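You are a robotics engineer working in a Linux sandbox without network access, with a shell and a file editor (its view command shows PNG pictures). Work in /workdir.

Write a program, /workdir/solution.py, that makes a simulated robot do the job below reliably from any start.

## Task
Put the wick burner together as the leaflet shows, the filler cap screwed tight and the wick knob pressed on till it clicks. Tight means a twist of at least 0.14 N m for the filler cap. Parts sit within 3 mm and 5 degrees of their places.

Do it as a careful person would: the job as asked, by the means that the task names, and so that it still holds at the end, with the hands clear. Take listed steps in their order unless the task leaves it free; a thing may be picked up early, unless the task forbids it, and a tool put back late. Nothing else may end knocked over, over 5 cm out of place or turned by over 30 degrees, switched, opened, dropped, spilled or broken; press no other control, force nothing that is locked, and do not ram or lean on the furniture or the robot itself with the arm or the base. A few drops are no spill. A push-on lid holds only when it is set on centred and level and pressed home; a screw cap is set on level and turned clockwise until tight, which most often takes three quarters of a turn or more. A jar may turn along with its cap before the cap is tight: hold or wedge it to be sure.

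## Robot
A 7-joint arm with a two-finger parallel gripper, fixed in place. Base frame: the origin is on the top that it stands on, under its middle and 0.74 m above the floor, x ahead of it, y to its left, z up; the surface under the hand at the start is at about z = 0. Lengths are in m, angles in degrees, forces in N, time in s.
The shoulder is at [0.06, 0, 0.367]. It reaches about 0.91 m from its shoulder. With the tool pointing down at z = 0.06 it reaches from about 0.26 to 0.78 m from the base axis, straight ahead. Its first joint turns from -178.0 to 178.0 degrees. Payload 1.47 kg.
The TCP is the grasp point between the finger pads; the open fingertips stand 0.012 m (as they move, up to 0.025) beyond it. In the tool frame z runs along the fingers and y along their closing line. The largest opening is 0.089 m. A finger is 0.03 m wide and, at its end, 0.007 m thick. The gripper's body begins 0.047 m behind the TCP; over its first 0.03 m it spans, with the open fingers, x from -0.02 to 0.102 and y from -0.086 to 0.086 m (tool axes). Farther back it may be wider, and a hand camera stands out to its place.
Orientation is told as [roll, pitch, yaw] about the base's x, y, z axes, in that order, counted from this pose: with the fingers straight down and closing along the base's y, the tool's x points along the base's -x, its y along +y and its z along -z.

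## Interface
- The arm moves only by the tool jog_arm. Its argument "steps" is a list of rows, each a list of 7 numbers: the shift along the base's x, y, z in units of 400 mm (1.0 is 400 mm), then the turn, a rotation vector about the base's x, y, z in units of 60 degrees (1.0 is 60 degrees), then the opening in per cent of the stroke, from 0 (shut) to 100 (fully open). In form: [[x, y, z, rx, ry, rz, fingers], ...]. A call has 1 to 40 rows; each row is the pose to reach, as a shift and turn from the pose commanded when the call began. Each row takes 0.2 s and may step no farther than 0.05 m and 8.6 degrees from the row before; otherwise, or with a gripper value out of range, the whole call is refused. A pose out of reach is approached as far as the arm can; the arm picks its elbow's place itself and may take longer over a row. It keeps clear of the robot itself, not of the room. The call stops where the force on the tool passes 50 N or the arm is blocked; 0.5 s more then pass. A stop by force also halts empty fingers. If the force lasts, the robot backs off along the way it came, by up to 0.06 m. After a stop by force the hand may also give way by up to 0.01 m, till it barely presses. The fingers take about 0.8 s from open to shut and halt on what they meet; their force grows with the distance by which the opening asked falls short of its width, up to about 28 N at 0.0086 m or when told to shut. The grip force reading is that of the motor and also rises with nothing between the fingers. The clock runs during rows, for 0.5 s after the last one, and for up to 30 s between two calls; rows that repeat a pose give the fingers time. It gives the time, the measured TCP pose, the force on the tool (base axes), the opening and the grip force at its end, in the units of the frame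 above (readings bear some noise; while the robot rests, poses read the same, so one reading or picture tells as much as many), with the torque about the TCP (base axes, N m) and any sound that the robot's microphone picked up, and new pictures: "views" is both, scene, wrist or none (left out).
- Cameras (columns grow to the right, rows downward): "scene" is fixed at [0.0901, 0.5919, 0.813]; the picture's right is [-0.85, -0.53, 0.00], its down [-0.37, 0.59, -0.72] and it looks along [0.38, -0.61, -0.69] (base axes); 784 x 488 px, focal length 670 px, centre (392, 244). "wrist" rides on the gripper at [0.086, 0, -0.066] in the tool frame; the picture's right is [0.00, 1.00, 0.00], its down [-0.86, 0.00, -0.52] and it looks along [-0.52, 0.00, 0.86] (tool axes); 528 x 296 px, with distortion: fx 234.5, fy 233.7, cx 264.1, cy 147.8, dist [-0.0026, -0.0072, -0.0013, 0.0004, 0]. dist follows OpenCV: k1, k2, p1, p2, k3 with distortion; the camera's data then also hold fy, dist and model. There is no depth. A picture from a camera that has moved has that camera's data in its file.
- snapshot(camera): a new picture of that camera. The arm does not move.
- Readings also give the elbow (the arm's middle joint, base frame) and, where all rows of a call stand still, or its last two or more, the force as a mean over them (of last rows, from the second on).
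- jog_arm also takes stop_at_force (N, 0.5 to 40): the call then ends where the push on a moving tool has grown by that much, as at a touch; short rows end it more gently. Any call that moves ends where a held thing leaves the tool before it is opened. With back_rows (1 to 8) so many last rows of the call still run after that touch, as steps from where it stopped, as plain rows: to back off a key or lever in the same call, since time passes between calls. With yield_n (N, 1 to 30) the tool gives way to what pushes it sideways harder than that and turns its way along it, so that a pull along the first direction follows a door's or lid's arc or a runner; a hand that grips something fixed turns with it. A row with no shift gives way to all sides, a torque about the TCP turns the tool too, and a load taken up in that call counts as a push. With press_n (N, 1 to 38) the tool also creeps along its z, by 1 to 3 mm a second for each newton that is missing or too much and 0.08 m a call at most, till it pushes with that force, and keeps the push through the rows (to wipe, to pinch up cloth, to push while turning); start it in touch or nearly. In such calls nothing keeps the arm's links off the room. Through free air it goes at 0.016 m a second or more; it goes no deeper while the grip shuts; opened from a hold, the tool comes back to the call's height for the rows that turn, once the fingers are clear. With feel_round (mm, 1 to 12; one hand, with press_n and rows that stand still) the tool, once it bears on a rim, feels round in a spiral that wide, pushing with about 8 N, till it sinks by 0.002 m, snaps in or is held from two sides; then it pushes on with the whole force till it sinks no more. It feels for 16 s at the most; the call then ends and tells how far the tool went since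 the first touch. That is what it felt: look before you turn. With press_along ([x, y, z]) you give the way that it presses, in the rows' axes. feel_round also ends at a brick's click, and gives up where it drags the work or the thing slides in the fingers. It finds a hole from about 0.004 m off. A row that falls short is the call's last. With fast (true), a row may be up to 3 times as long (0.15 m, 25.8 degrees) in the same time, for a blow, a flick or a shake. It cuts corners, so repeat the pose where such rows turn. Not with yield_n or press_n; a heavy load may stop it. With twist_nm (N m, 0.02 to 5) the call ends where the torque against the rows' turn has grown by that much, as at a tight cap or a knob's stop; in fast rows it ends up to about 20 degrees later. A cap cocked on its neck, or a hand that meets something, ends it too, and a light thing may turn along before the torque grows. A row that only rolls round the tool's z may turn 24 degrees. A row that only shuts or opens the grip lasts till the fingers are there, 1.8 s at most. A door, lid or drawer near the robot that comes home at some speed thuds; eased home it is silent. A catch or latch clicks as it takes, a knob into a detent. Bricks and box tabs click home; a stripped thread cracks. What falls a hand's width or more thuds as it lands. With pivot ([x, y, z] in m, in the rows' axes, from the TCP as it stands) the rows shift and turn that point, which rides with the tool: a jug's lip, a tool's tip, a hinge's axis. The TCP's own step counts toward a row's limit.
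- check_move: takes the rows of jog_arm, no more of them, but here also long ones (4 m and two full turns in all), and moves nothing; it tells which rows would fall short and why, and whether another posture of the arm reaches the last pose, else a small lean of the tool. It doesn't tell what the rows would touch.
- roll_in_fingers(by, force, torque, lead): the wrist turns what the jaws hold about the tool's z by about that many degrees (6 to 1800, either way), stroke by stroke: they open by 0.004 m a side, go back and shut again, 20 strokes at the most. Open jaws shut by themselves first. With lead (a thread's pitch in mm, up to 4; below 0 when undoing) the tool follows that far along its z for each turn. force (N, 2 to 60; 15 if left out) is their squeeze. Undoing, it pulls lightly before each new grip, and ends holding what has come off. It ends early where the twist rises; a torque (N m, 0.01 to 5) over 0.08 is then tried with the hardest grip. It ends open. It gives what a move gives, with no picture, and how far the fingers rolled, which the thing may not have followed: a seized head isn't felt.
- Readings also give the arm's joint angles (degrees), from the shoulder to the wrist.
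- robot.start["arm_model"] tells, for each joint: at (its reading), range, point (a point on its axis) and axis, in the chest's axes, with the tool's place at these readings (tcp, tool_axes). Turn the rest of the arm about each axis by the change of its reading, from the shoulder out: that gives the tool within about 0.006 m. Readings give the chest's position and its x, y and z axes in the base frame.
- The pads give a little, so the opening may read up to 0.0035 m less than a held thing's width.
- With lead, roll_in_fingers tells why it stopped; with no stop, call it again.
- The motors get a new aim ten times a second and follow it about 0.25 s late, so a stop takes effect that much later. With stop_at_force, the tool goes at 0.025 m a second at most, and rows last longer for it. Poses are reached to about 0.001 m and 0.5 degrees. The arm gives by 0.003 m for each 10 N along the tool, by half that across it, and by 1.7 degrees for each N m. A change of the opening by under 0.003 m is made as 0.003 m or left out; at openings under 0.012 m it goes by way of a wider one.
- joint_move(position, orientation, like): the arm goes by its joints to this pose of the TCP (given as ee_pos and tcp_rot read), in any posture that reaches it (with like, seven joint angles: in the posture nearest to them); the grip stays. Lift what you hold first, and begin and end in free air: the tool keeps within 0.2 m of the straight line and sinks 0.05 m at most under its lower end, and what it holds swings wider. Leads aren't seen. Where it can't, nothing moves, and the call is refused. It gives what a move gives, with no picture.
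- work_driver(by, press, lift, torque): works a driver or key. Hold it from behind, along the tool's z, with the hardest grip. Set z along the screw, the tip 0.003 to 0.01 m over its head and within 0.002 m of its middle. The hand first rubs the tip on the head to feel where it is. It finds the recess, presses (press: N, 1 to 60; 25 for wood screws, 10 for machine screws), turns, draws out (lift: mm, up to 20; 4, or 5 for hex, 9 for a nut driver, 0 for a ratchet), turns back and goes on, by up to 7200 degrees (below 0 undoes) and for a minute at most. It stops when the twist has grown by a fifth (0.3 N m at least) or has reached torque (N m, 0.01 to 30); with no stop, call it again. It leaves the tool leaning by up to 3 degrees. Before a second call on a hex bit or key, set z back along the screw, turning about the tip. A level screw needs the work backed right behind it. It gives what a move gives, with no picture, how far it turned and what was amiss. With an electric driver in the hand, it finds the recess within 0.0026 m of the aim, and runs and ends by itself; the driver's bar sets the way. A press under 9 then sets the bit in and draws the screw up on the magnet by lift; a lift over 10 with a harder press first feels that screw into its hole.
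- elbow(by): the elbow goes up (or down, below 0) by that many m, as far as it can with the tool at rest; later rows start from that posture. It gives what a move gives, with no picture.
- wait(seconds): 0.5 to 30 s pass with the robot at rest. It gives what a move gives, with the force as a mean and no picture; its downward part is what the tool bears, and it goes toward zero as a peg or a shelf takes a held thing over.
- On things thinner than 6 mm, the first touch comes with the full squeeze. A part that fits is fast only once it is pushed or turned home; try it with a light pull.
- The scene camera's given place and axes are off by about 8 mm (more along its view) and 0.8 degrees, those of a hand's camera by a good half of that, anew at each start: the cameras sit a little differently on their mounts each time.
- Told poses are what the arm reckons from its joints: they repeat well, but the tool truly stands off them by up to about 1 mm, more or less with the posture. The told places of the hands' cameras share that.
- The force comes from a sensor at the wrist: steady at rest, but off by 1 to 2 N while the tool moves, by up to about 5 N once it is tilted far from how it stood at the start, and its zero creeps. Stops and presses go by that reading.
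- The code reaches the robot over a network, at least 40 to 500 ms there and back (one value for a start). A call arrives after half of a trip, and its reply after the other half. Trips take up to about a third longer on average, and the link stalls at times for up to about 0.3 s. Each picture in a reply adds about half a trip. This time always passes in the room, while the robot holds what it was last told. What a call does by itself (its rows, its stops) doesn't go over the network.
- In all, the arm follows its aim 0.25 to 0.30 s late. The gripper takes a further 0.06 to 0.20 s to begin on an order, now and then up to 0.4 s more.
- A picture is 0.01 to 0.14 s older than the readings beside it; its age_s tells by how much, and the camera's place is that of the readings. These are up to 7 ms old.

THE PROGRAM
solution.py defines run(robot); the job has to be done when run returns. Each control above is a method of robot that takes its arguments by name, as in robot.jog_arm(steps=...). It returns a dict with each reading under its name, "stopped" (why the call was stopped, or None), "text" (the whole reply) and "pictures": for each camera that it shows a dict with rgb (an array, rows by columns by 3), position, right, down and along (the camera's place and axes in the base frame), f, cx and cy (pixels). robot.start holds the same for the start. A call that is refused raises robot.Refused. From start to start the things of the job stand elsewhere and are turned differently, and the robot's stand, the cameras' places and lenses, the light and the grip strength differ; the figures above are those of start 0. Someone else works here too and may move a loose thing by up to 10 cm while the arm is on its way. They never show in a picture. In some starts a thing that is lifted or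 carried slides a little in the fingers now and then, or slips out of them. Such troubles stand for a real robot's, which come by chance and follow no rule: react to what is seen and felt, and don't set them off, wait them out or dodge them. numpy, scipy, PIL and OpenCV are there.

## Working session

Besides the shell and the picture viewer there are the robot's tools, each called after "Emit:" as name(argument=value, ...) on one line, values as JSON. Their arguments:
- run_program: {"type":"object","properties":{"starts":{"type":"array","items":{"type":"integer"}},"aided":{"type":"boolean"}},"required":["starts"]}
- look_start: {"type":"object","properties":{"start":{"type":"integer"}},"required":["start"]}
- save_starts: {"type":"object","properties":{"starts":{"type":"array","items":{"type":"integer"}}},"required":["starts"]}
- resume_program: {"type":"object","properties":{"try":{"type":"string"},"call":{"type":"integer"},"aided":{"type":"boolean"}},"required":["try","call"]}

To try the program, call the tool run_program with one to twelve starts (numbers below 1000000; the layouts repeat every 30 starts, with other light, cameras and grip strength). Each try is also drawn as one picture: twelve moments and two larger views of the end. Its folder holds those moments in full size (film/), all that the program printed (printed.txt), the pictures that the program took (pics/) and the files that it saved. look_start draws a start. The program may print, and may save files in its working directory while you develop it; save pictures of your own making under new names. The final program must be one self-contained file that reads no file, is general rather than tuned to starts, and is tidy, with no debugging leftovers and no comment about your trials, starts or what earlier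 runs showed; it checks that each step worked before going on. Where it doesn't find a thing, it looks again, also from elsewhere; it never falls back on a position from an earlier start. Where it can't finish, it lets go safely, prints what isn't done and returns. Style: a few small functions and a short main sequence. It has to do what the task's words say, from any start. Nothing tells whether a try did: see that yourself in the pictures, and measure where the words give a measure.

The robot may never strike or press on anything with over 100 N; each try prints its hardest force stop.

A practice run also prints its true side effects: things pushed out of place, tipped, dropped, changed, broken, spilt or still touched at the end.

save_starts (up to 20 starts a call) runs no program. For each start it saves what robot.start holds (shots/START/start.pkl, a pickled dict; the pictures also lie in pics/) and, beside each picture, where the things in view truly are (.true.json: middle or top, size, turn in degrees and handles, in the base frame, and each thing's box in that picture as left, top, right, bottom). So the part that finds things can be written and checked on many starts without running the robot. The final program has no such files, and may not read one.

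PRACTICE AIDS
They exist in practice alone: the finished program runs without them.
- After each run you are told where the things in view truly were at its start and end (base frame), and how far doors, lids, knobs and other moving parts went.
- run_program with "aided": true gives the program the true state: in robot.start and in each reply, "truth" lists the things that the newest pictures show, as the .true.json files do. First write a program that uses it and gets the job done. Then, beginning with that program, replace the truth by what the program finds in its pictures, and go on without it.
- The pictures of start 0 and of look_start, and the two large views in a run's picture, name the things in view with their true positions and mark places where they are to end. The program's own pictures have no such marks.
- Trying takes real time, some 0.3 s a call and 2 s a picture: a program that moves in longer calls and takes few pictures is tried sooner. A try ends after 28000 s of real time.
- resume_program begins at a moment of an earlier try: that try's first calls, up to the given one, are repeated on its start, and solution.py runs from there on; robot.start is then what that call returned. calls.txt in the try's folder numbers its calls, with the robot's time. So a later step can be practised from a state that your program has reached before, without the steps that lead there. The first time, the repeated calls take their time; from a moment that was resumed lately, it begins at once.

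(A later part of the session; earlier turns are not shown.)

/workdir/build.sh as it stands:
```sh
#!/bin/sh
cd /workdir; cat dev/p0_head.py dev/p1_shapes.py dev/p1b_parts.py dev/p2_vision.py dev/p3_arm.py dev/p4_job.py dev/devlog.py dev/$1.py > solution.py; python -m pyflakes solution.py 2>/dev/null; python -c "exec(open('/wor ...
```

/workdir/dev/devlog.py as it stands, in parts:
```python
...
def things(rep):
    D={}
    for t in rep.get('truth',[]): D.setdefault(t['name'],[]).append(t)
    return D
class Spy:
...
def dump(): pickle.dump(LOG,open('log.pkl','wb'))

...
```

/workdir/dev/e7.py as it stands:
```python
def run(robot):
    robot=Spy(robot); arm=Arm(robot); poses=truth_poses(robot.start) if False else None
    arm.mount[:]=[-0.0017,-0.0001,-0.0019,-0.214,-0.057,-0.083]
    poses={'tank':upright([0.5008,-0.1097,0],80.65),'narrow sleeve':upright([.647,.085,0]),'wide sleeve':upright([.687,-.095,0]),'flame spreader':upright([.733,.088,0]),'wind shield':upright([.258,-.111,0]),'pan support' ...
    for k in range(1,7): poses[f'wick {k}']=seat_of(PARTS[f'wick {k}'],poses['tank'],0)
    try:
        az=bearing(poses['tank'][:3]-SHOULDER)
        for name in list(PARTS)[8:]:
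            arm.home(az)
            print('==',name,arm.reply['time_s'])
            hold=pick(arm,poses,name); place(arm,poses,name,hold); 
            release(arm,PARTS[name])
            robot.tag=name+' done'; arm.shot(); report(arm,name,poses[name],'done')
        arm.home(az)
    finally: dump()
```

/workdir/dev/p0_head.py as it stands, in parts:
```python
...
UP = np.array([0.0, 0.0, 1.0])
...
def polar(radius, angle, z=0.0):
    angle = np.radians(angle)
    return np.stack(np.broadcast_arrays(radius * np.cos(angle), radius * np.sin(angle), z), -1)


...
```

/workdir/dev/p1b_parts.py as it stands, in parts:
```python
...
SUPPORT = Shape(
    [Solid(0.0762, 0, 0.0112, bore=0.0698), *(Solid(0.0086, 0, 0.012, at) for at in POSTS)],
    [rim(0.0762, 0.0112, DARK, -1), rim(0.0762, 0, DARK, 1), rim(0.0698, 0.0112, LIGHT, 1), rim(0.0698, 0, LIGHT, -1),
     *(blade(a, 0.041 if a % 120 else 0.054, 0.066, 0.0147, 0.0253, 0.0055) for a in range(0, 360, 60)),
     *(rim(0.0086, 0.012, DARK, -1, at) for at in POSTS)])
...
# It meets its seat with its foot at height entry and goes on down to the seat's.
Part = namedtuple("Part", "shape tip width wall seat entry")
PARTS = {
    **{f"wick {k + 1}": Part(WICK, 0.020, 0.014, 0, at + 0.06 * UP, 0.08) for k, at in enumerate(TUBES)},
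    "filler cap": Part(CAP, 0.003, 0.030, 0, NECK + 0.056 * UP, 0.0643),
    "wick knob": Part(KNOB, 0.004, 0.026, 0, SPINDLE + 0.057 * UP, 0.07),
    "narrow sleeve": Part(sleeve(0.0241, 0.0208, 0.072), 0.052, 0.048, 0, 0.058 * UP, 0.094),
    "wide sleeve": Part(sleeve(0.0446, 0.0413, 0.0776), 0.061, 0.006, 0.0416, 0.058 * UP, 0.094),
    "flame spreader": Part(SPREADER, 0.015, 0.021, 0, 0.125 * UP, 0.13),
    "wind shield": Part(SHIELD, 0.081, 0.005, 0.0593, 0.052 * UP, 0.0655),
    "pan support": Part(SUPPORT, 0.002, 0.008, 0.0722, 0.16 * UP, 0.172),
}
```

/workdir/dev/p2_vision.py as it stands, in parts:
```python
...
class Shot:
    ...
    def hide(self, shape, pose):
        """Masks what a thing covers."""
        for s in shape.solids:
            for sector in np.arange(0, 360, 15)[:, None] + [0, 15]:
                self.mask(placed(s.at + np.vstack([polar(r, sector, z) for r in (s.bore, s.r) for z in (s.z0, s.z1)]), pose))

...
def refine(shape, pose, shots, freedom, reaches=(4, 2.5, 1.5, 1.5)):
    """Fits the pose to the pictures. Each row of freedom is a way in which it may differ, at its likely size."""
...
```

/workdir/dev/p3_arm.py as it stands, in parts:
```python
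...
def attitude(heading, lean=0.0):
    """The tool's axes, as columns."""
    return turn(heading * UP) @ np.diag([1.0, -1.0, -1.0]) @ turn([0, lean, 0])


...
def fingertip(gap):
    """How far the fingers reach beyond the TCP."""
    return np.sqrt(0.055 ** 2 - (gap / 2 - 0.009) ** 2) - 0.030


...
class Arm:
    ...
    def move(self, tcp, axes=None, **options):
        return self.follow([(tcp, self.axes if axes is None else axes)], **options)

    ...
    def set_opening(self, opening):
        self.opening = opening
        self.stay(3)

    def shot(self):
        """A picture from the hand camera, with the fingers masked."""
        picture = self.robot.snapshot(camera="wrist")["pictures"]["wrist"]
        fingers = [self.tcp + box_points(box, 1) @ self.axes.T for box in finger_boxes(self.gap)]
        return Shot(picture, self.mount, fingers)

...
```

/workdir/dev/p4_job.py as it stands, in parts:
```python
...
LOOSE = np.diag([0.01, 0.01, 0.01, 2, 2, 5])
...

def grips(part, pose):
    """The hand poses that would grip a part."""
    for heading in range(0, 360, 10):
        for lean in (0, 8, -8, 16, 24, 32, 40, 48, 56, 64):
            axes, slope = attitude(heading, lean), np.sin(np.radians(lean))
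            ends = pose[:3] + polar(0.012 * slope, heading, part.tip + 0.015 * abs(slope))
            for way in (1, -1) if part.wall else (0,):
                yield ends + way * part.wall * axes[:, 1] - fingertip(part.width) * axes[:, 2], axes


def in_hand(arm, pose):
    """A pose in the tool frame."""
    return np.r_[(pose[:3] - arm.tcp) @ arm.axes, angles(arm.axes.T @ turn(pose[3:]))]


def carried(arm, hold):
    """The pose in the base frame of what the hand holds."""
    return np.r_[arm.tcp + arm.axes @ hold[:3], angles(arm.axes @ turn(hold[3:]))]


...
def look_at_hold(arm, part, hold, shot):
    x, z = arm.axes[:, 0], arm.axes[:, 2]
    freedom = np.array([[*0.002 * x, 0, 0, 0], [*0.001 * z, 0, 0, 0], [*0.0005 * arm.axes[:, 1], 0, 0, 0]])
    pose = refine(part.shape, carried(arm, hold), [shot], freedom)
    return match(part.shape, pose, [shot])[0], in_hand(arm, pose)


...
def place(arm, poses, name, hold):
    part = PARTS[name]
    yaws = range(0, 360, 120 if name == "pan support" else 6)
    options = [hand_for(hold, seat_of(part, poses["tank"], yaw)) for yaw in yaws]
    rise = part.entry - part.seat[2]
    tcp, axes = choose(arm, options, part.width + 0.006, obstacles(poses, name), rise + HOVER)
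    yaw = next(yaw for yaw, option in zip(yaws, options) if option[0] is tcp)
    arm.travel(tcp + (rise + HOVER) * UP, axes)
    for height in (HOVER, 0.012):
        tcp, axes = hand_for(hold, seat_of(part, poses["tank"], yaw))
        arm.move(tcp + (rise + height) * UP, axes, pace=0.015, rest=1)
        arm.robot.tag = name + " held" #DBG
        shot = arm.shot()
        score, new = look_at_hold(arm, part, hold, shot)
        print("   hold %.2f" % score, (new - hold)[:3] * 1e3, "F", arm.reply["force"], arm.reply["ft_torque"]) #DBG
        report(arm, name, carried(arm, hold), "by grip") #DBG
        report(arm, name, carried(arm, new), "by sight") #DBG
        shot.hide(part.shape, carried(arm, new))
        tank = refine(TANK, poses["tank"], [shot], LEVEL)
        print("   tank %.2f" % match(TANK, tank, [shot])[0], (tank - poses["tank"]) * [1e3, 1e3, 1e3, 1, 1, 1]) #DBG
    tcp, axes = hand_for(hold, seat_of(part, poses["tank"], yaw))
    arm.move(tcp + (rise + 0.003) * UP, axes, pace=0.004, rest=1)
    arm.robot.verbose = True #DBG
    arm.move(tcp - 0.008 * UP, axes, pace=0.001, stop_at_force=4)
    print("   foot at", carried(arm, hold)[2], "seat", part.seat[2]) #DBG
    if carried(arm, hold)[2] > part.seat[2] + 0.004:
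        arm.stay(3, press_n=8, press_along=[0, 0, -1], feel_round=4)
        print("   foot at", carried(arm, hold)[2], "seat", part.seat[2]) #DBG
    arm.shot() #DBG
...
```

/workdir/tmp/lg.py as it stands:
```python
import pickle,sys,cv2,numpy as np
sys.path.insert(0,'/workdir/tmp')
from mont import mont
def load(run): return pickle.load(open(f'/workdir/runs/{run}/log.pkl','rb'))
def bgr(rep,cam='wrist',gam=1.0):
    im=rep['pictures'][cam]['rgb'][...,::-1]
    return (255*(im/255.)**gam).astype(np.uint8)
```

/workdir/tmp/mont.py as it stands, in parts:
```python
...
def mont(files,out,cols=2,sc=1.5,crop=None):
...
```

View /workdir/tmp/a.png

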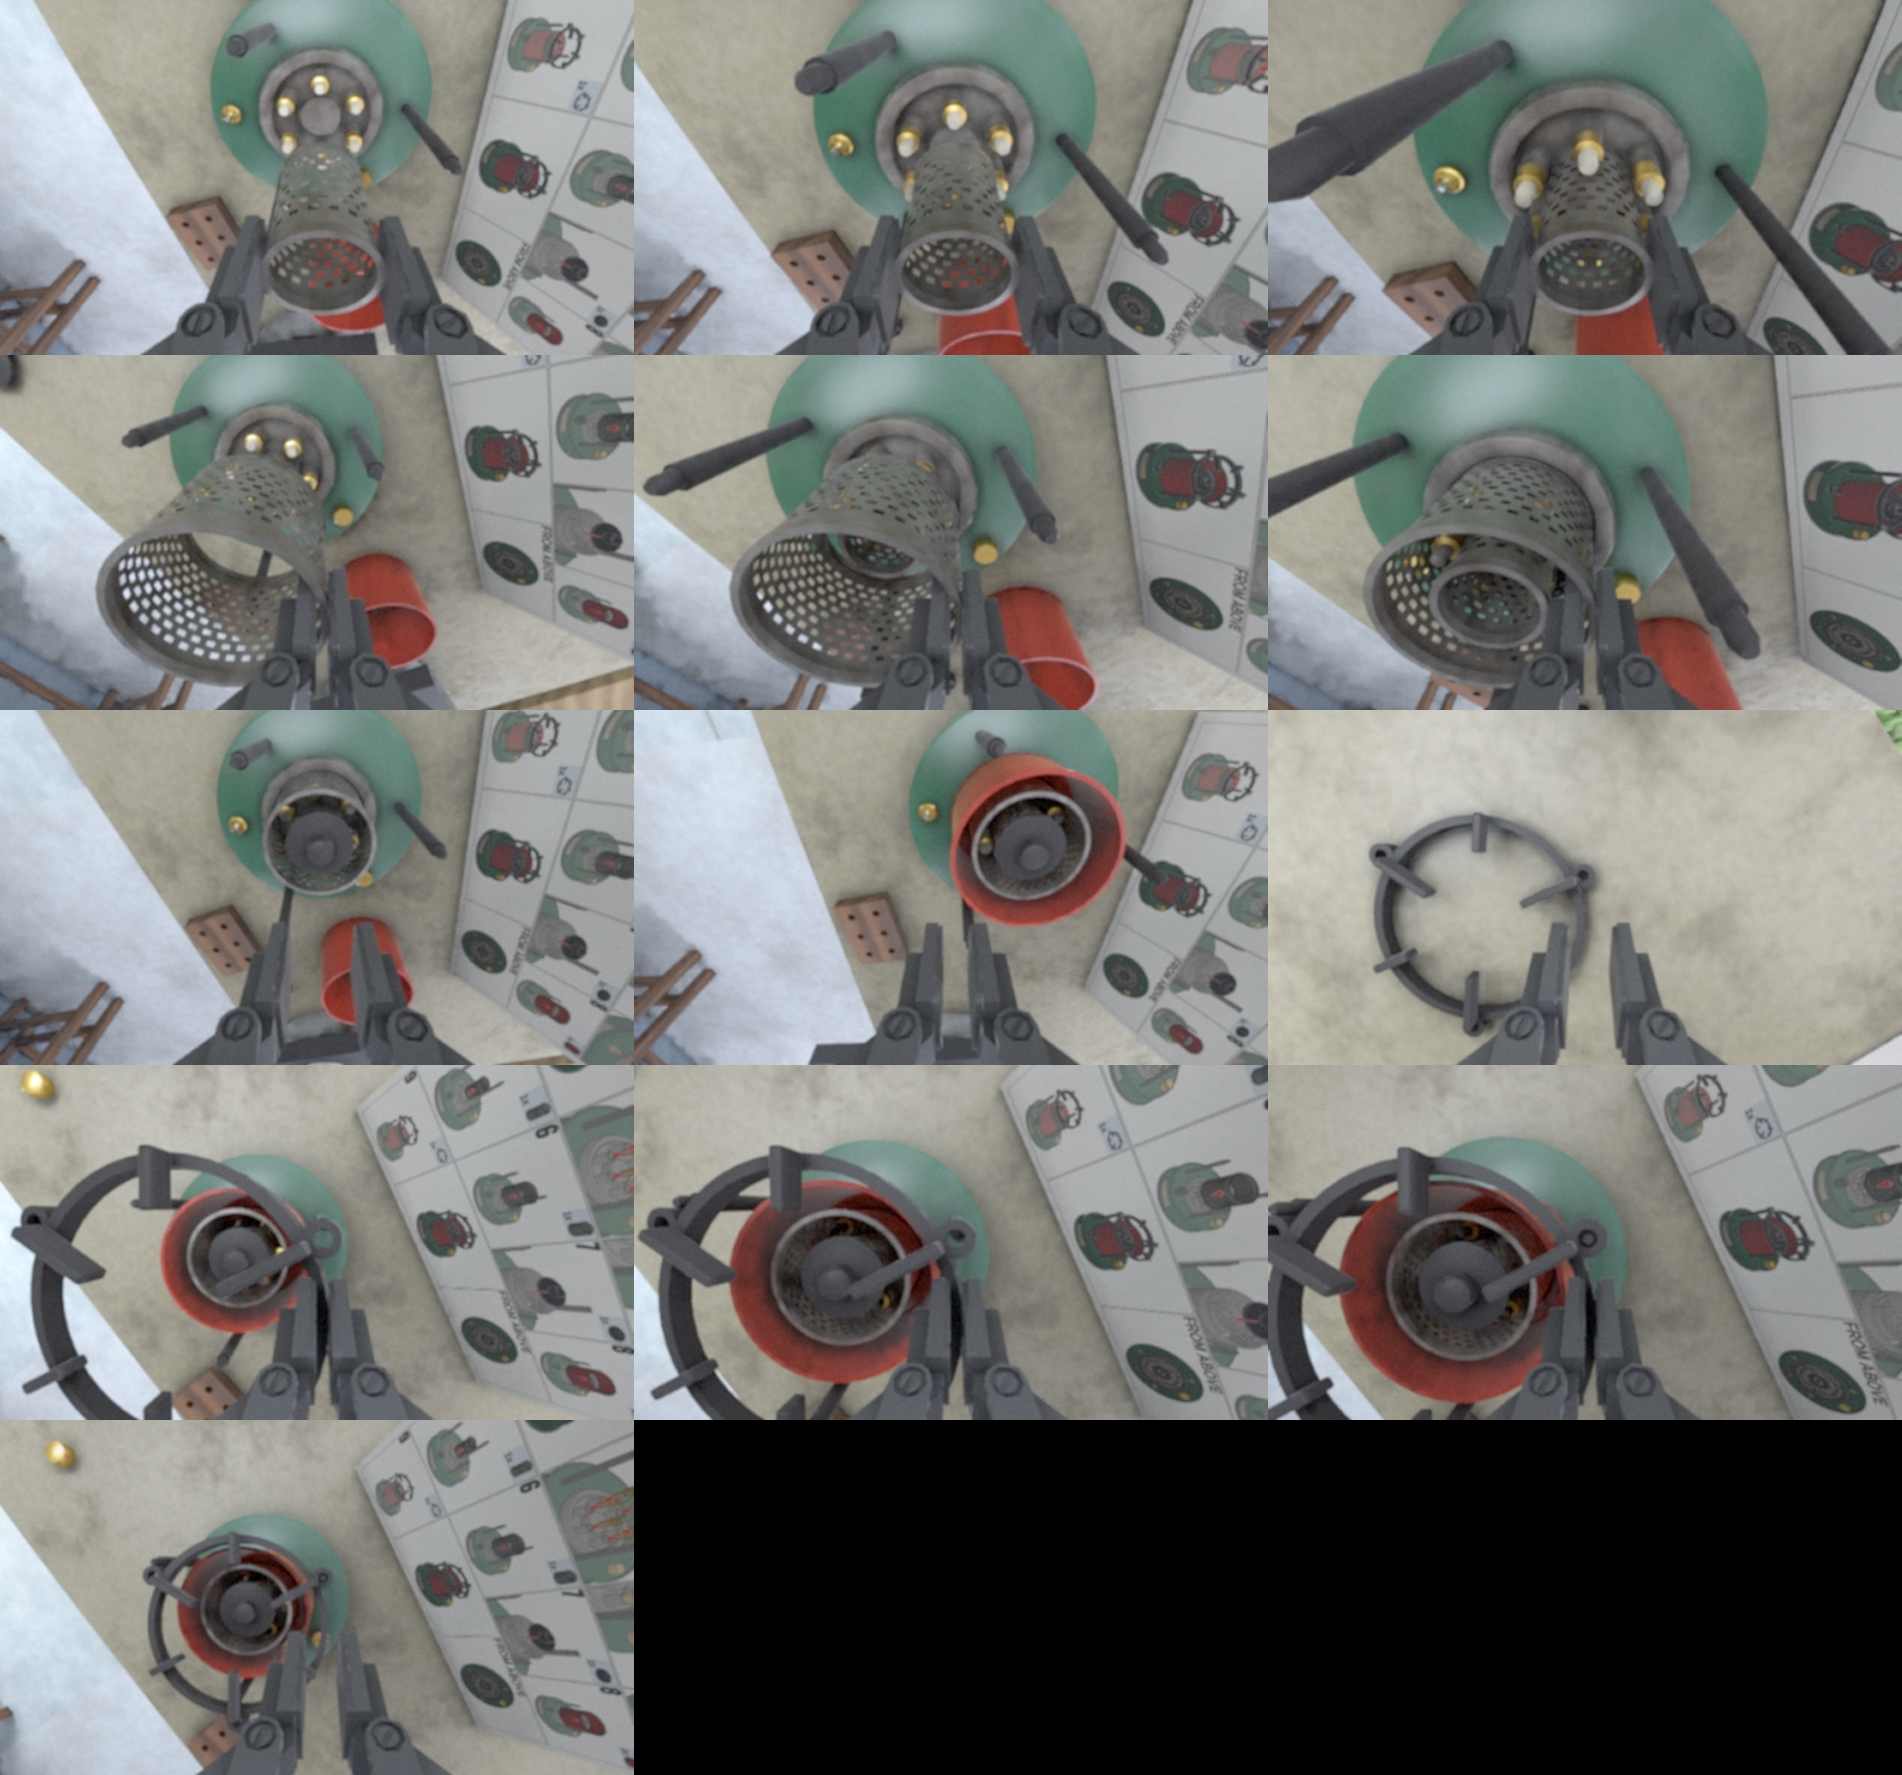

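```bash
cd /workdir; python - <<'E'
__name__='x'
exec(open('/workdir/tmp/cal.py').read())
L=load('015_start0')
R=[r for t,r in L if 'pan' in t]
ims=[cv2.resize(bgr(R[0],gam=.5)[70:290,70:290],None,fx=4,fy=4,interpolation=cv2.INTER_CUBIC),cv2.resize(bgr(R[1],gam=.5)[50:296,0:300],None,fx=3.57,fy=3.57,interpolation=cv2.INTER_CUBIC)]
import pickle
for i in (3,11):
    r=pickle.load(open(f'shots/{i}/start.pkl','rb')); import json,glob
    b=[t for t in json.load(open(glob.glob(f'shots/{i}/pics/*scene*.true.json')[0]))['things'] if t['name']=='pan support'][0]['box']
    ims.append(cv2.resize(bgr(r,'scene',.5)[max(0,b[1]-8):b[3]+8,max(0,b[0]-8):b[2]+8],None,fx=7,fy=7,interpolation=cv2.INTER_CUBIC))
mont(ims,'tmp/a.png',2,0.85)
E
```

```text
(no output)
```

View /workdir/tmp/a.png

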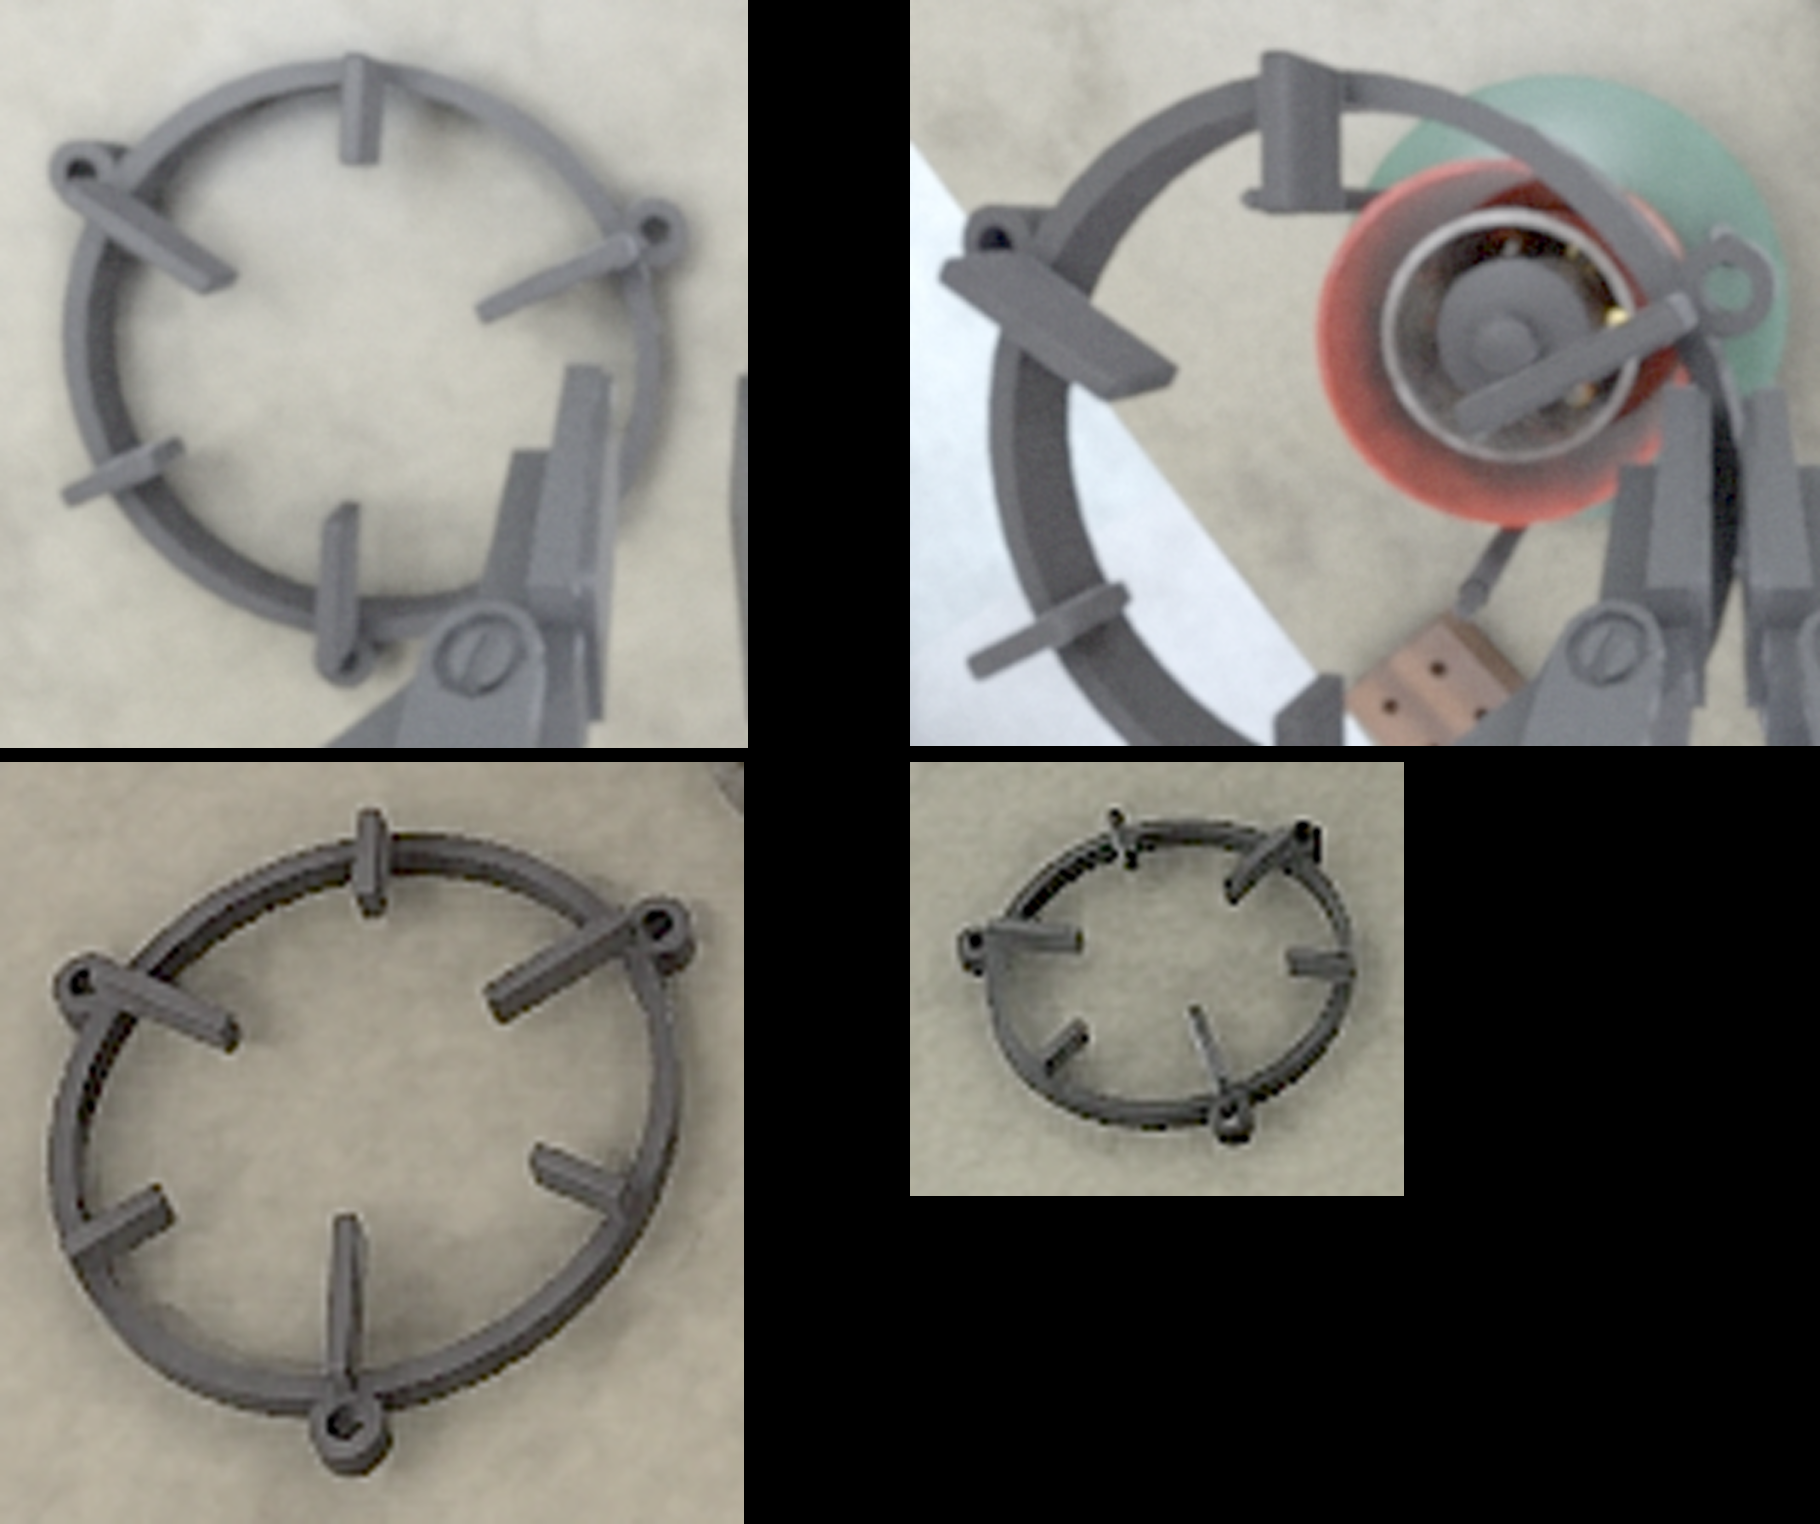

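```bash
cd /workdir; python - <<'E'
s=open('dev/p1b_parts.py').read()
s=s.replace('"shape tip width wall seat entry")','"shape tip width wall seat entry step", defaults=[10])')
s=s.replace('Part(SUPPORT, 0.002, 0.008, 0.0722, 0.16 * UP, 0.172)','Part(SUPPORT, 0.004, 0.026, 0.065, 0.16 * UP, 0.172, 120)')
s=s.replace('0.125 * UP, 0.13)','0.123 * UP, 0.13)').replace('NECK + 0.056 * UP','NECK + 0.059 * UP').replace('SPINDLE + 0.057 * UP','SPINDLE + 0.059 * UP')
open('dev/p1b_parts.py','w').write(s)
s=open('dev/p4_job.py').read()
s=s.replace('''    for heading in range(0, 360, 10):
        for lean''','''    for heading in pose[5] + np.unique((np.arange(0, 360, part.step)[:, None] + [90, 270]) % 360):
        for lean''')
i=s.index('def grips'); j=s.index('def in_hand')
s=s[:i]+'''def grips(part, pose):
    """The hand poses that would grip a part."""
    for around in pose[5] + np.arange(0, 360, part.step):
        for heading in (around - 90, around + 90) if part.wall else (around,):
            for lean in (0, 8, -8, 16, 24, 32, 40, 48, 56, 64):
                axes, slope = attitude(heading, lean), np.sin(np.radians(lean))
                ends = polar(part.wall, around, part.tip) + polar(0.012 * slope, heading, 0.015 * abs(slope))
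                yield pose[:3] + ends - fingertip(part.width) * axes[:, 2], axes


'''+s[j:]
s=s.replace('range(0, 360, 120 if name == "pan support" else 6)','range(0, 360, part.step)')
s=s.replace('''    pose = refine(part.shape, carried(arm, hold), [shot], freedom)
''','''    if part.step == 120:
        pose = refine(part.shape, carried(arm, hold), [shot], LOOSE, (12, 8, 6, 4, 2.5, 1.5, 1.5))
    else:
        pose = refine(part.shape, carried(arm, hold), [shot], freedom)
''')
s=s.replace('''        shot.hide(part.shape, carried(arm, new))
''','''        shot.hide(part.shape, carried(arm, new))
        if part.step == 120:
            hold = new
''')
open('dev/p4_job.py','w').write(s)
E
grep -n joint_move runs/015_start0/calls.txt; sed -i "s/list(PARTS)\[8:\]/list(PARTS)[12:]/; s/'pan support':upright(\[.851,-.244,0\],194)/'pan support':upright([.853,-.2373,0],194)/" dev/e7.py; ./build.sh e7
```

```text
2:2 4.9 s joint_move
138:138 232.8 s joint_move
161:161 270.5 s joint_move
185:185 309.2 s joint_move
208:208 342.5 s joint_move
231:231 375.2 s joint_move
259:259 412.1 s joint_move
```

Emit:
resume_program(try="015_start0", call=230, aided=true)

```text
start 0: the program ran to its end; ended at 416 s after 27 calls; force stops 0; side effects: none; picture: runs/016_start0/film.png
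truly, at the start (base frame, m): stove tank middle [0.501, -0.11, 0.086], turned 171.0 degrees; stove wick middle [0.367, 0.105, 0.025], turned -174.0 degrees; stove wick middle [0.331, 0.101, 0.025], turned -174.0 degrees; stove wick middle [0.295, 0.097, 0.025], turned -174.0 degrees; stove wick middle [0.371, 0.069, 0.025], turned -174.0 degrees; stove wick middle [0.335, 0.065, 0.025], turned -174.0 degrees; stove wick middle [0.299, 0.061, 0.025], turned -174.0 degrees; narrow burner sleeve middle [0.647, 0.085, 0.036], turned -175.0 degrees; flame spreader middle [0.733, 0.088, 0.012], turned -157.0 degrees; wide burner sleeve middle [0.687, -0.095, 0.039], turned -179.0 degrees; wind shield middle [0.258, -0.111, 0.049], turned 175.0 degrees; pan support middle [0.851, -0.244, 0.013], turned 164.0 degrees; filler cap middle [0.822, 0.021, 0.009], turned -162.0 degrees; wick knob middle [0.205, 0.031, 0.011], turned -149.0 degrees; wick holder middle [0.333, 0.083, 0.011], turned -174.0 degrees
truly, at the end (base frame, m): stove tank middle [0.504, -0.11, 0.086], turned 169.0 degrees; stove wick middle [0.493, -0.079, 0.081], turned 153.0 degrees; stove wick middle [0.483, -0.135, 0.081], turned 119.0 degrees; stove wick middle [0.514, -0.141, 0.081], turned -177.0 degrees; stove wick middle [0.537, -0.117, 0.081], turned 163.0 degrees; stove wick middle [0.526, -0.086, 0.081], turned 167.0 degrees; narrow burner sleeve middle [0.504, -0.11, 0.094], turned 161.0 degrees; flame spreader middle [0.504, -0.109, 0.135], turned 176.0 degrees; wide burner sleeve middle [0.504, -0.11, 0.097], turned 159.0 degrees; wind shield middle [0.504, -0.11, 0.101], turned 177.0 degrees; pan support middle [0.503, -0.117, 0.173], turned 169.0 degrees; filler cap middle [0.822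, 0.021, 0.009], turned -162.0 degrees; wick knob middle [0.205, 0.031, 0.011], turned -149.0 degrees; leaflet middle [0.359, -0.372, 0.133], turned 173.0 degrees; wick holder middle [0.333, 0.083, 0.011], turned -174.0 degrees
== pan support 377.6
   chose #2 of 8 heading -16 (outward -11) lean 32 room 20.0
    pan support look 0.53 [ 0.8525 -0.2371  0.    ] true-est mm [-1.5 -6.9  0. ] tilt 0 yaw 164.0 [  -0.    -0.  -165.8]
   gap 0.026 [-0.1, -0.1, 0.5]
   chose #0 of 3 heading -9 (outward -4) lean 32 room 20.0
   hold 0.73 [ 0.439  -2.3317  0.6385] F [0.1, 0.4, -2.8] [0.16, 0.02, -0.03]
    pan support by grip [ 0.5002 -0.1106  0.252 ] true-est mm [-0.2 -4.4 -1. ] tilt 0 yaw 171.0 [   0.    -0.4 -159.4]
    pan support by sight [ 0.5013 -0.1084  0.2517] true-est mm [-1.3 -6.6 -0.7] tilt 0 yaw 171.0 [  -0.4   -0.4 -159.3]
   tank 0.26 [ 0.2187  0.3715  0.      0.      0.     -0.3759]
   hold 0.59 [-0.4986  0.4213  0.016 ] F [0.1, 0.2, -2.8] [0.16, 0.02, -0.01]
    pan support by grip [ 0.502  -0.1094  0.1835] true-est mm [-2.  -6.6 -0.5] tilt 0 yaw 171.0 [  -0.2    0.1 -159.2]
    pan support by sight [ 0.5015 -0.1098  0.1832] true-est mm [-1.5 -6.2 -0.2] tilt 0 yaw 171.0 [  -0.1   -0.  -159.2]
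   tank 0.25 [ 0.3422 -0.0716  0.      0.      0.     -0.2207]
  #20 jog_ t=406 [0.5032, -0.0461, 0.1942] [-0.3, 32.3, 170.7] F [0.3, -1.5, -2.9] T [0.08, -0.04, -0.02] gap 0.026 27.8 {'stop_at_force': 4} ["stopped in row 19: the force on the tool changed by as much as was asked; the commanded pose now lies on the row's line, as far along as the tool got"]
   foot at 0.16063945777211686 seat 0.16
    pan support seated [ 0.5002 -0.1094  0.1606] true-est mm [-1.2 -5.6  0.4] tilt 0 yaw 171.0 [  -0.1   -0.  -159.2]
  #22 jog_ t=409 [0.5035, -0.0465, 0.1917] [-0.5, 32.5, 170.4] F [0.3, 0.4, 0.2] T [-0.06, 0.06, -0.03] gap 0.0316 0.0  
    pan support done [ 0.5008 -0.1097  0.16  ] true-est mm [ 2.2 -7.3  0. ] tilt 0 yaw 169.0 [  0.    0.  200.6]
```

```bash
cd /workdir; cat $(ls -d runs/* | tail -1)/printed.txt | cut -c1-270 | tail -120; python - <<'E'
__name__='x'
exec(open('/workdir/tmp/cal.py').read())
L=load('016_start0')
mont([bgr(r,gam=.7) for t,r in L],'tmp/a.png',3,1.2)
E
```

```text
== pan support 377.6
   chose #2 of 8 heading -16 (outward -11) lean 32 room 20.0
    pan support look 0.53 [ 0.8525 -0.2371  0.    ] true-est mm [-1.5 -6.9  0. ] tilt 0 yaw 164.0 [  -0.    -0.  -165.8]
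   gap 0.026 [-0.1, -0.1, 0.5]
   chose #0 of 3 heading -9 (outward -4) lean 32 room 20.0
   hold 0.73 [ 0.439  -2.3317  0.6385] F [0.1, 0.4, -2.8] [0.16, 0.02, -0.03]
    pan support by grip [ 0.5002 -0.1106  0.252 ] true-est mm [-0.2 -4.4 -1. ] tilt 0 yaw 171.0 [   0.    -0.4 -159.4]
    pan support by sight [ 0.5013 -0.1084  0.2517] true-est mm [-1.3 -6.6 -0.7] tilt 0 yaw 171.0 [  -0.4   -0.4 -159.3]
   tank 0.26 [ 0.2187  0.3715  0.      0.      0.     -0.3759]
   hold 0.59 [-0.4986  0.4213  0.016 ] F [0.1, 0.2, -2.8] [0.16, 0.02, -0.01]
    pan support by grip [ 0.502  -0.1094  0.1835] true-est mm [-2.  -6.6 -0.5] tilt 0 yaw 171.0 [  -0.2    0.1 -159.2]
    pan support by sight [ 0.5015 -0.1098  0.1832] true-est mm [-1.5 -6.2 -0.2] tilt 0 yaw 171.0 [  -0.1   -0.  -159.2]
   tank 0.25 [ 0.3422 -0.0716  0.      0.      0.     -0.2207]
  #20 jog_ t=406 [0.5032, -0.0461, 0.1942] [-0.3, 32.3, 170.7] F [0.3, -1.5, -2.9] T [0.08, -0.04, -0.02] gap 0.026 27.8 {'stop_at_force': 4} ["stopped in row 19: the force on the tool changed by as much as was asked; the commanded pose now lies on the row's line, as fa
   foot at 0.16063945777211686 seat 0.16
    pan support seated [ 0.5002 -0.1094  0.1606] true-est mm [-1.2 -5.6  0.4] tilt 0 yaw 171.0 [  -0.1   -0.  -159.2]
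  #22 jog_ t=409 [0.5035, -0.0465, 0.1917] [-0.5, 32.5, 170.4] F [0.3, 0.4, 0.2] T [-0.06, 0.06, -0.03] gap 0.0316 0.0  
    pan support done [ 0.5008 -0.1097  0.16  ] true-est mm [ 2.2 -7.3  0. ] tilt 0 yaw 169.0 [  0.    0.  200.6]
```

View /workdir/tmp/a.png

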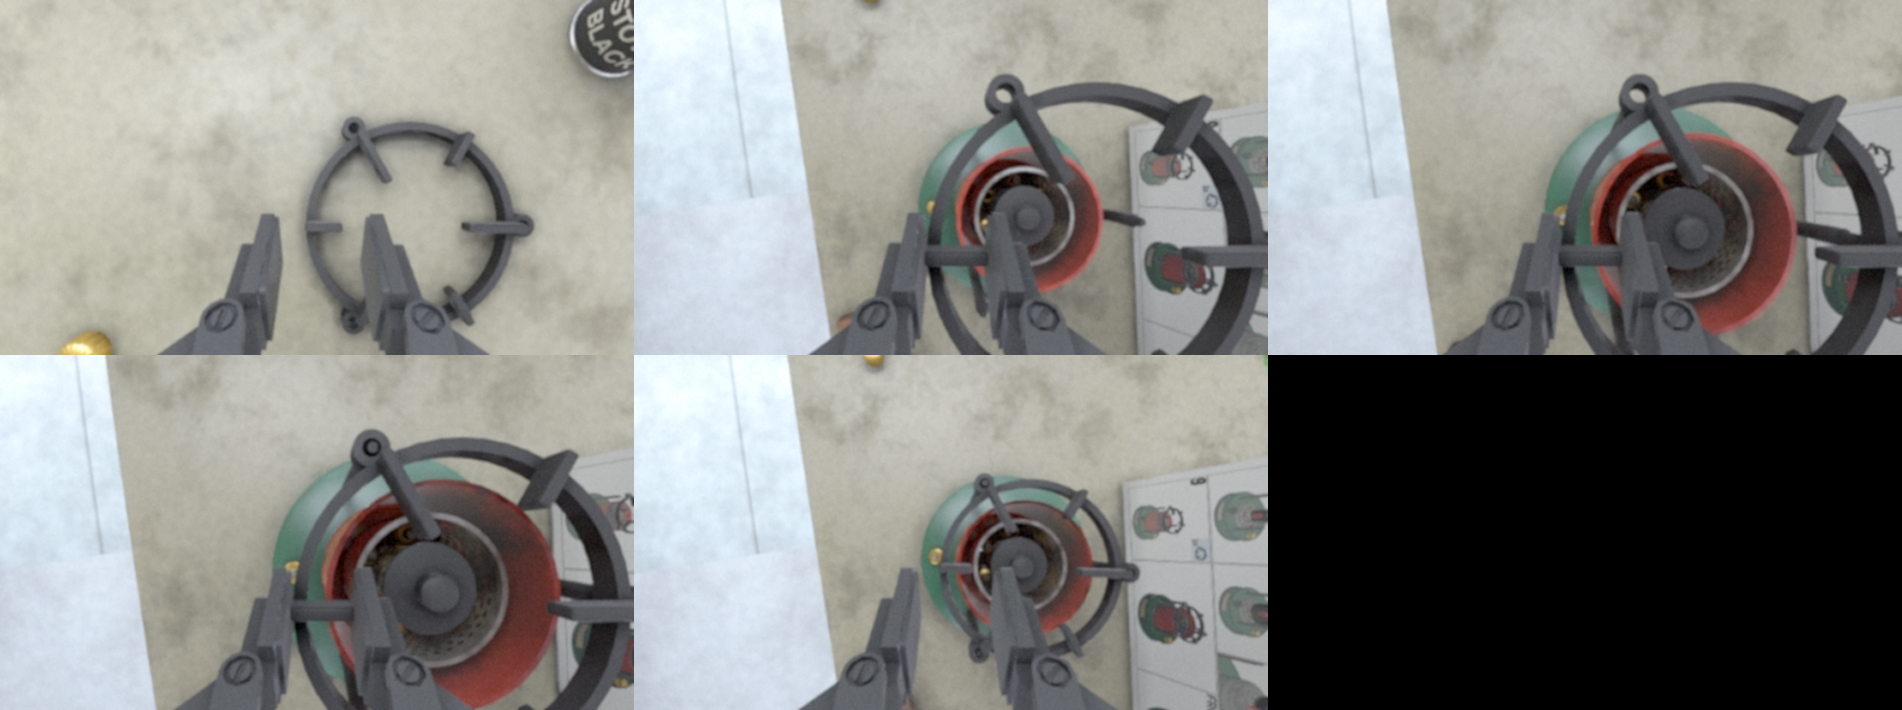

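```bash
cd /workdir; cat > dev/e9.py <<'E'
def run(robot):
    robot=Spy(robot); arm=Arm(robot); arm.opening=0; robot.verbose=True
    def st():
        arm.shot(); T=things(robot.seen); print('      ',T['stove tank'][0]['yaw'],T['stove tank'][0]['centre'],T['pan support'][0]['foot_top_z'])
    try:
        st(); arm.set_opening(0.032); st()
        tcp=arm.tcp
        for j in range(1,8):
            arm.move(tcp+0.005*j*UP); st()
    finally: dump()
E
./build.sh e9; tail -9 runs/016_start0/calls.txt
```

```text
249 401.7 s jog_arm
250 406.2 s jog_arm
251 406.4 s snapshot
252 408.9 s jog_arm
253 410.9 s jog_arm
254 412.2 s jog_arm
255 412.3 s snapshot
256 413.4 s jog_arm
257 415.4 s joint_move
```

Emit:
resume_program(try="016_start0", call=250, aided=true)

```text
start 0: the program ran to its end; ended at 417 s after 17 calls; force stops 0; side effects: none; picture: runs/017_start0/film.png
truly, at the start (base frame, m): stove tank middle [0.501, -0.11, 0.086], turned 171.0 degrees; stove wick middle [0.367, 0.105, 0.025], turned -174.0 degrees; stove wick middle [0.331, 0.101, 0.025], turned -174.0 degrees; stove wick middle [0.295, 0.097, 0.025], turned -174.0 degrees; stove wick middle [0.371, 0.069, 0.025], turned -174.0 degrees; stove wick middle [0.335, 0.065, 0.025], turned -174.0 degrees; stove wick middle [0.299, 0.061, 0.025], turned -174.0 degrees; narrow burner sleeve middle [0.647, 0.085, 0.036], turned -175.0 degrees; flame spreader middle [0.733, 0.088, 0.012], turned -157.0 degrees; wide burner sleeve middle [0.687, -0.095, 0.039], turned -179.0 degrees; wind shield middle [0.258, -0.111, 0.049], turned 175.0 degrees; pan support middle [0.851, -0.244, 0.013], turned 164.0 degrees; filler cap middle [0.822, 0.021, 0.009], turned -162.0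 degrees; wick knob middle [0.205, 0.031, 0.011], turned -149.0 degrees; wick holder middle [0.333, 0.083, 0.011], turned -174.0 degrees
truly, at the end (base frame, m): stove tank middle [0.501, -0.11, 0.086], turned 171.0 degrees; stove wick middle [0.489, -0.079, 0.081], turned 147.0 degrees; stove wick middle [0.534, -0.115, 0.081], turned 165.0 degrees; stove wick middle [0.522, -0.084, 0.081], turned 170.0 degrees; narrow burner sleeve middle [0.501, -0.11, 0.094], turned 163.0 degrees; flame spreader middle [0.501, -0.11, 0.135], turned 178.0 degrees; wide burner sleeve middle [0.501, -0.109, 0.097], turned 160.0 degrees; wind shield middle [0.5, -0.11, 0.101], turned 178.0 degrees; pan support middle [0.5, -0.115, 0.173], turned 171.0 degrees; filler cap middle [0.822, 0.021, 0.009], turned -162.0 degrees; wick knob middle [0.205, 0.031, 0.011], turned -149.0 degrees; wick holder middle [0.333, 0.083, 0.011], turned -174.0 degrees; leaflet middle [0.359, -0.372, 0.133], turned 173.0 degrees
       171.0 [0.501, -0.11, 0.086] [0.161, 0.187]
  #2 jog_ t=408 [0.5046, -0.0463, 0.1928] [-0.5, 32.7, 170.5] F [0.2, 0.4, 0.4] T [-0.05, 0.06, -0.02] gap 0.0316 0.1  
       171.0 [0.501, -0.11, 0.086] [0.16, 0.186]
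  #4 jog_ t=410 [0.5034, -0.0462, 0.1973] [-0.6, 32.7, 170.4] F [0.4, 0.4, 0.2] T [-0.05, 0.06, -0.04] gap 0.0316 0.0  
       171.0 [0.501, -0.11, 0.086] [0.16, 0.186]
  #6 jog_ t=411 [0.5052, -0.0464, 0.2023] [-0.6, 32.7, 170.5] F [0.3, 0.4, 0.1] T [-0.04, 0.04, -0.04] gap 0.0316 0.0  
       171.0 [0.501, -0.11, 0.086] [0.16, 0.186]
  #8 jog_ t=412 [0.5038, -0.046, 0.208] [-0.5, 32.7, 170.5] F [0.2, 0.3, 0.0] T [-0.01, 0.02, -0.03] gap 0.0316 0.1  
       171.0 [0.501, -0.11, 0.086] [0.16, 0.186]
  #10 jog_ t=413 [0.5045, -0.0469, 0.2123] [-0.5, 32.8, 170.5] F [0.3, 0.2, -0.1] T [-0.02, 0.03, -0.02] gap 0.0316 0.1  
       171.0 [0.501, -0.11, 0.086] [0.16, 0.186]
  #12 jog_ t=414 [0.5054, -0.0455, 0.2177] [-0.5, 32.8, 170.5] F [0.1, 0.3, 0.2] T [-0.04, 0.03, -0.02] gap 0.0316 0.0  
       171.0 [0.501, -0.11, 0.086] [0.16, 0.186]
  #14 jog_ t=415 [0.5042, -0.0461, 0.2232] [-0.4, 32.8, 170.5] F [0.4, 0.2, 0.1] T [-0.03, 0.05, -0.03] gap 0.0316 0.1  
       171.0 [0.501, -0.11, 0.086] [0.16, 0.186]
  #16 jog_ t=416 [0.5044, -0.0465, 0.228] [-0.6, 32.7, 170.4] F [0.1, 0.3, 0.1] T [-0.04, 0.01, -0.02] gap 0.0316 0.1  
       171.0 [0.501, -0.11, 0.086] [0.16, 0.186]
```

```bash
cd /workdir; cat $(ls -d runs/* | tail -1)/printed.txt | cut -c1-270 | tail -120
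```

```text
       171.0 [0.501, -0.11, 0.086] [0.161, 0.187]
  #2 jog_ t=408 [0.5046, -0.0463, 0.1928] [-0.5, 32.7, 170.5] F [0.2, 0.4, 0.4] T [-0.05, 0.06, -0.02] gap 0.0316 0.1  
       171.0 [0.501, -0.11, 0.086] [0.16, 0.186]
  #4 jog_ t=410 [0.5034, -0.0462, 0.1973] [-0.6, 32.7, 170.4] F [0.4, 0.4, 0.2] T [-0.05, 0.06, -0.04] gap 0.0316 0.0  
       171.0 [0.501, -0.11, 0.086] [0.16, 0.186]
  #6 jog_ t=411 [0.5052, -0.0464, 0.2023] [-0.6, 32.7, 170.5] F [0.3, 0.4, 0.1] T [-0.04, 0.04, -0.04] gap 0.0316 0.0  
       171.0 [0.501, -0.11, 0.086] [0.16, 0.186]
  #8 jog_ t=412 [0.5038, -0.046, 0.208] [-0.5, 32.7, 170.5] F [0.2, 0.3, 0.0] T [-0.01, 0.02, -0.03] gap 0.0316 0.1  
       171.0 [0.501, -0.11, 0.086] [0.16, 0.186]
  #10 jog_ t=413 [0.5045, -0.0469, 0.2123] [-0.5, 32.8, 170.5] F [0.3, 0.2, -0.1] T [-0.02, 0.03, -0.02] gap 0.0316 0.1  
       171.0 [0.501, -0.11, 0.086] [0.16, 0.186]
  #12 jog_ t=414 [0.5054, -0.0455, 0.2177] [-0.5, 32.8, 170.5] F [0.1, 0.3, 0.2] T [-0.04, 0.03, -0.02] gap 0.0316 0.0  
       171.0 [0.501, -0.11, 0.086] [0.16, 0.186]
  #14 jog_ t=415 [0.5042, -0.0461, 0.2232] [-0.4, 32.8, 170.5] F [0.4, 0.2, 0.1] T [-0.03, 0.05, -0.03] gap 0.0316 0.1  
       171.0 [0.501, -0.11, 0.086] [0.16, 0.186]
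  #16 jog_ t=416 [0.5044, -0.0465, 0.228] [-0.6, 32.7, 170.4] F [0.1, 0.3, 0.1] T [-0.04, 0.01, -0.02] gap 0.0316 0.1  
       171.0 [0.501, -0.11, 0.086] [0.16, 0.186]
```

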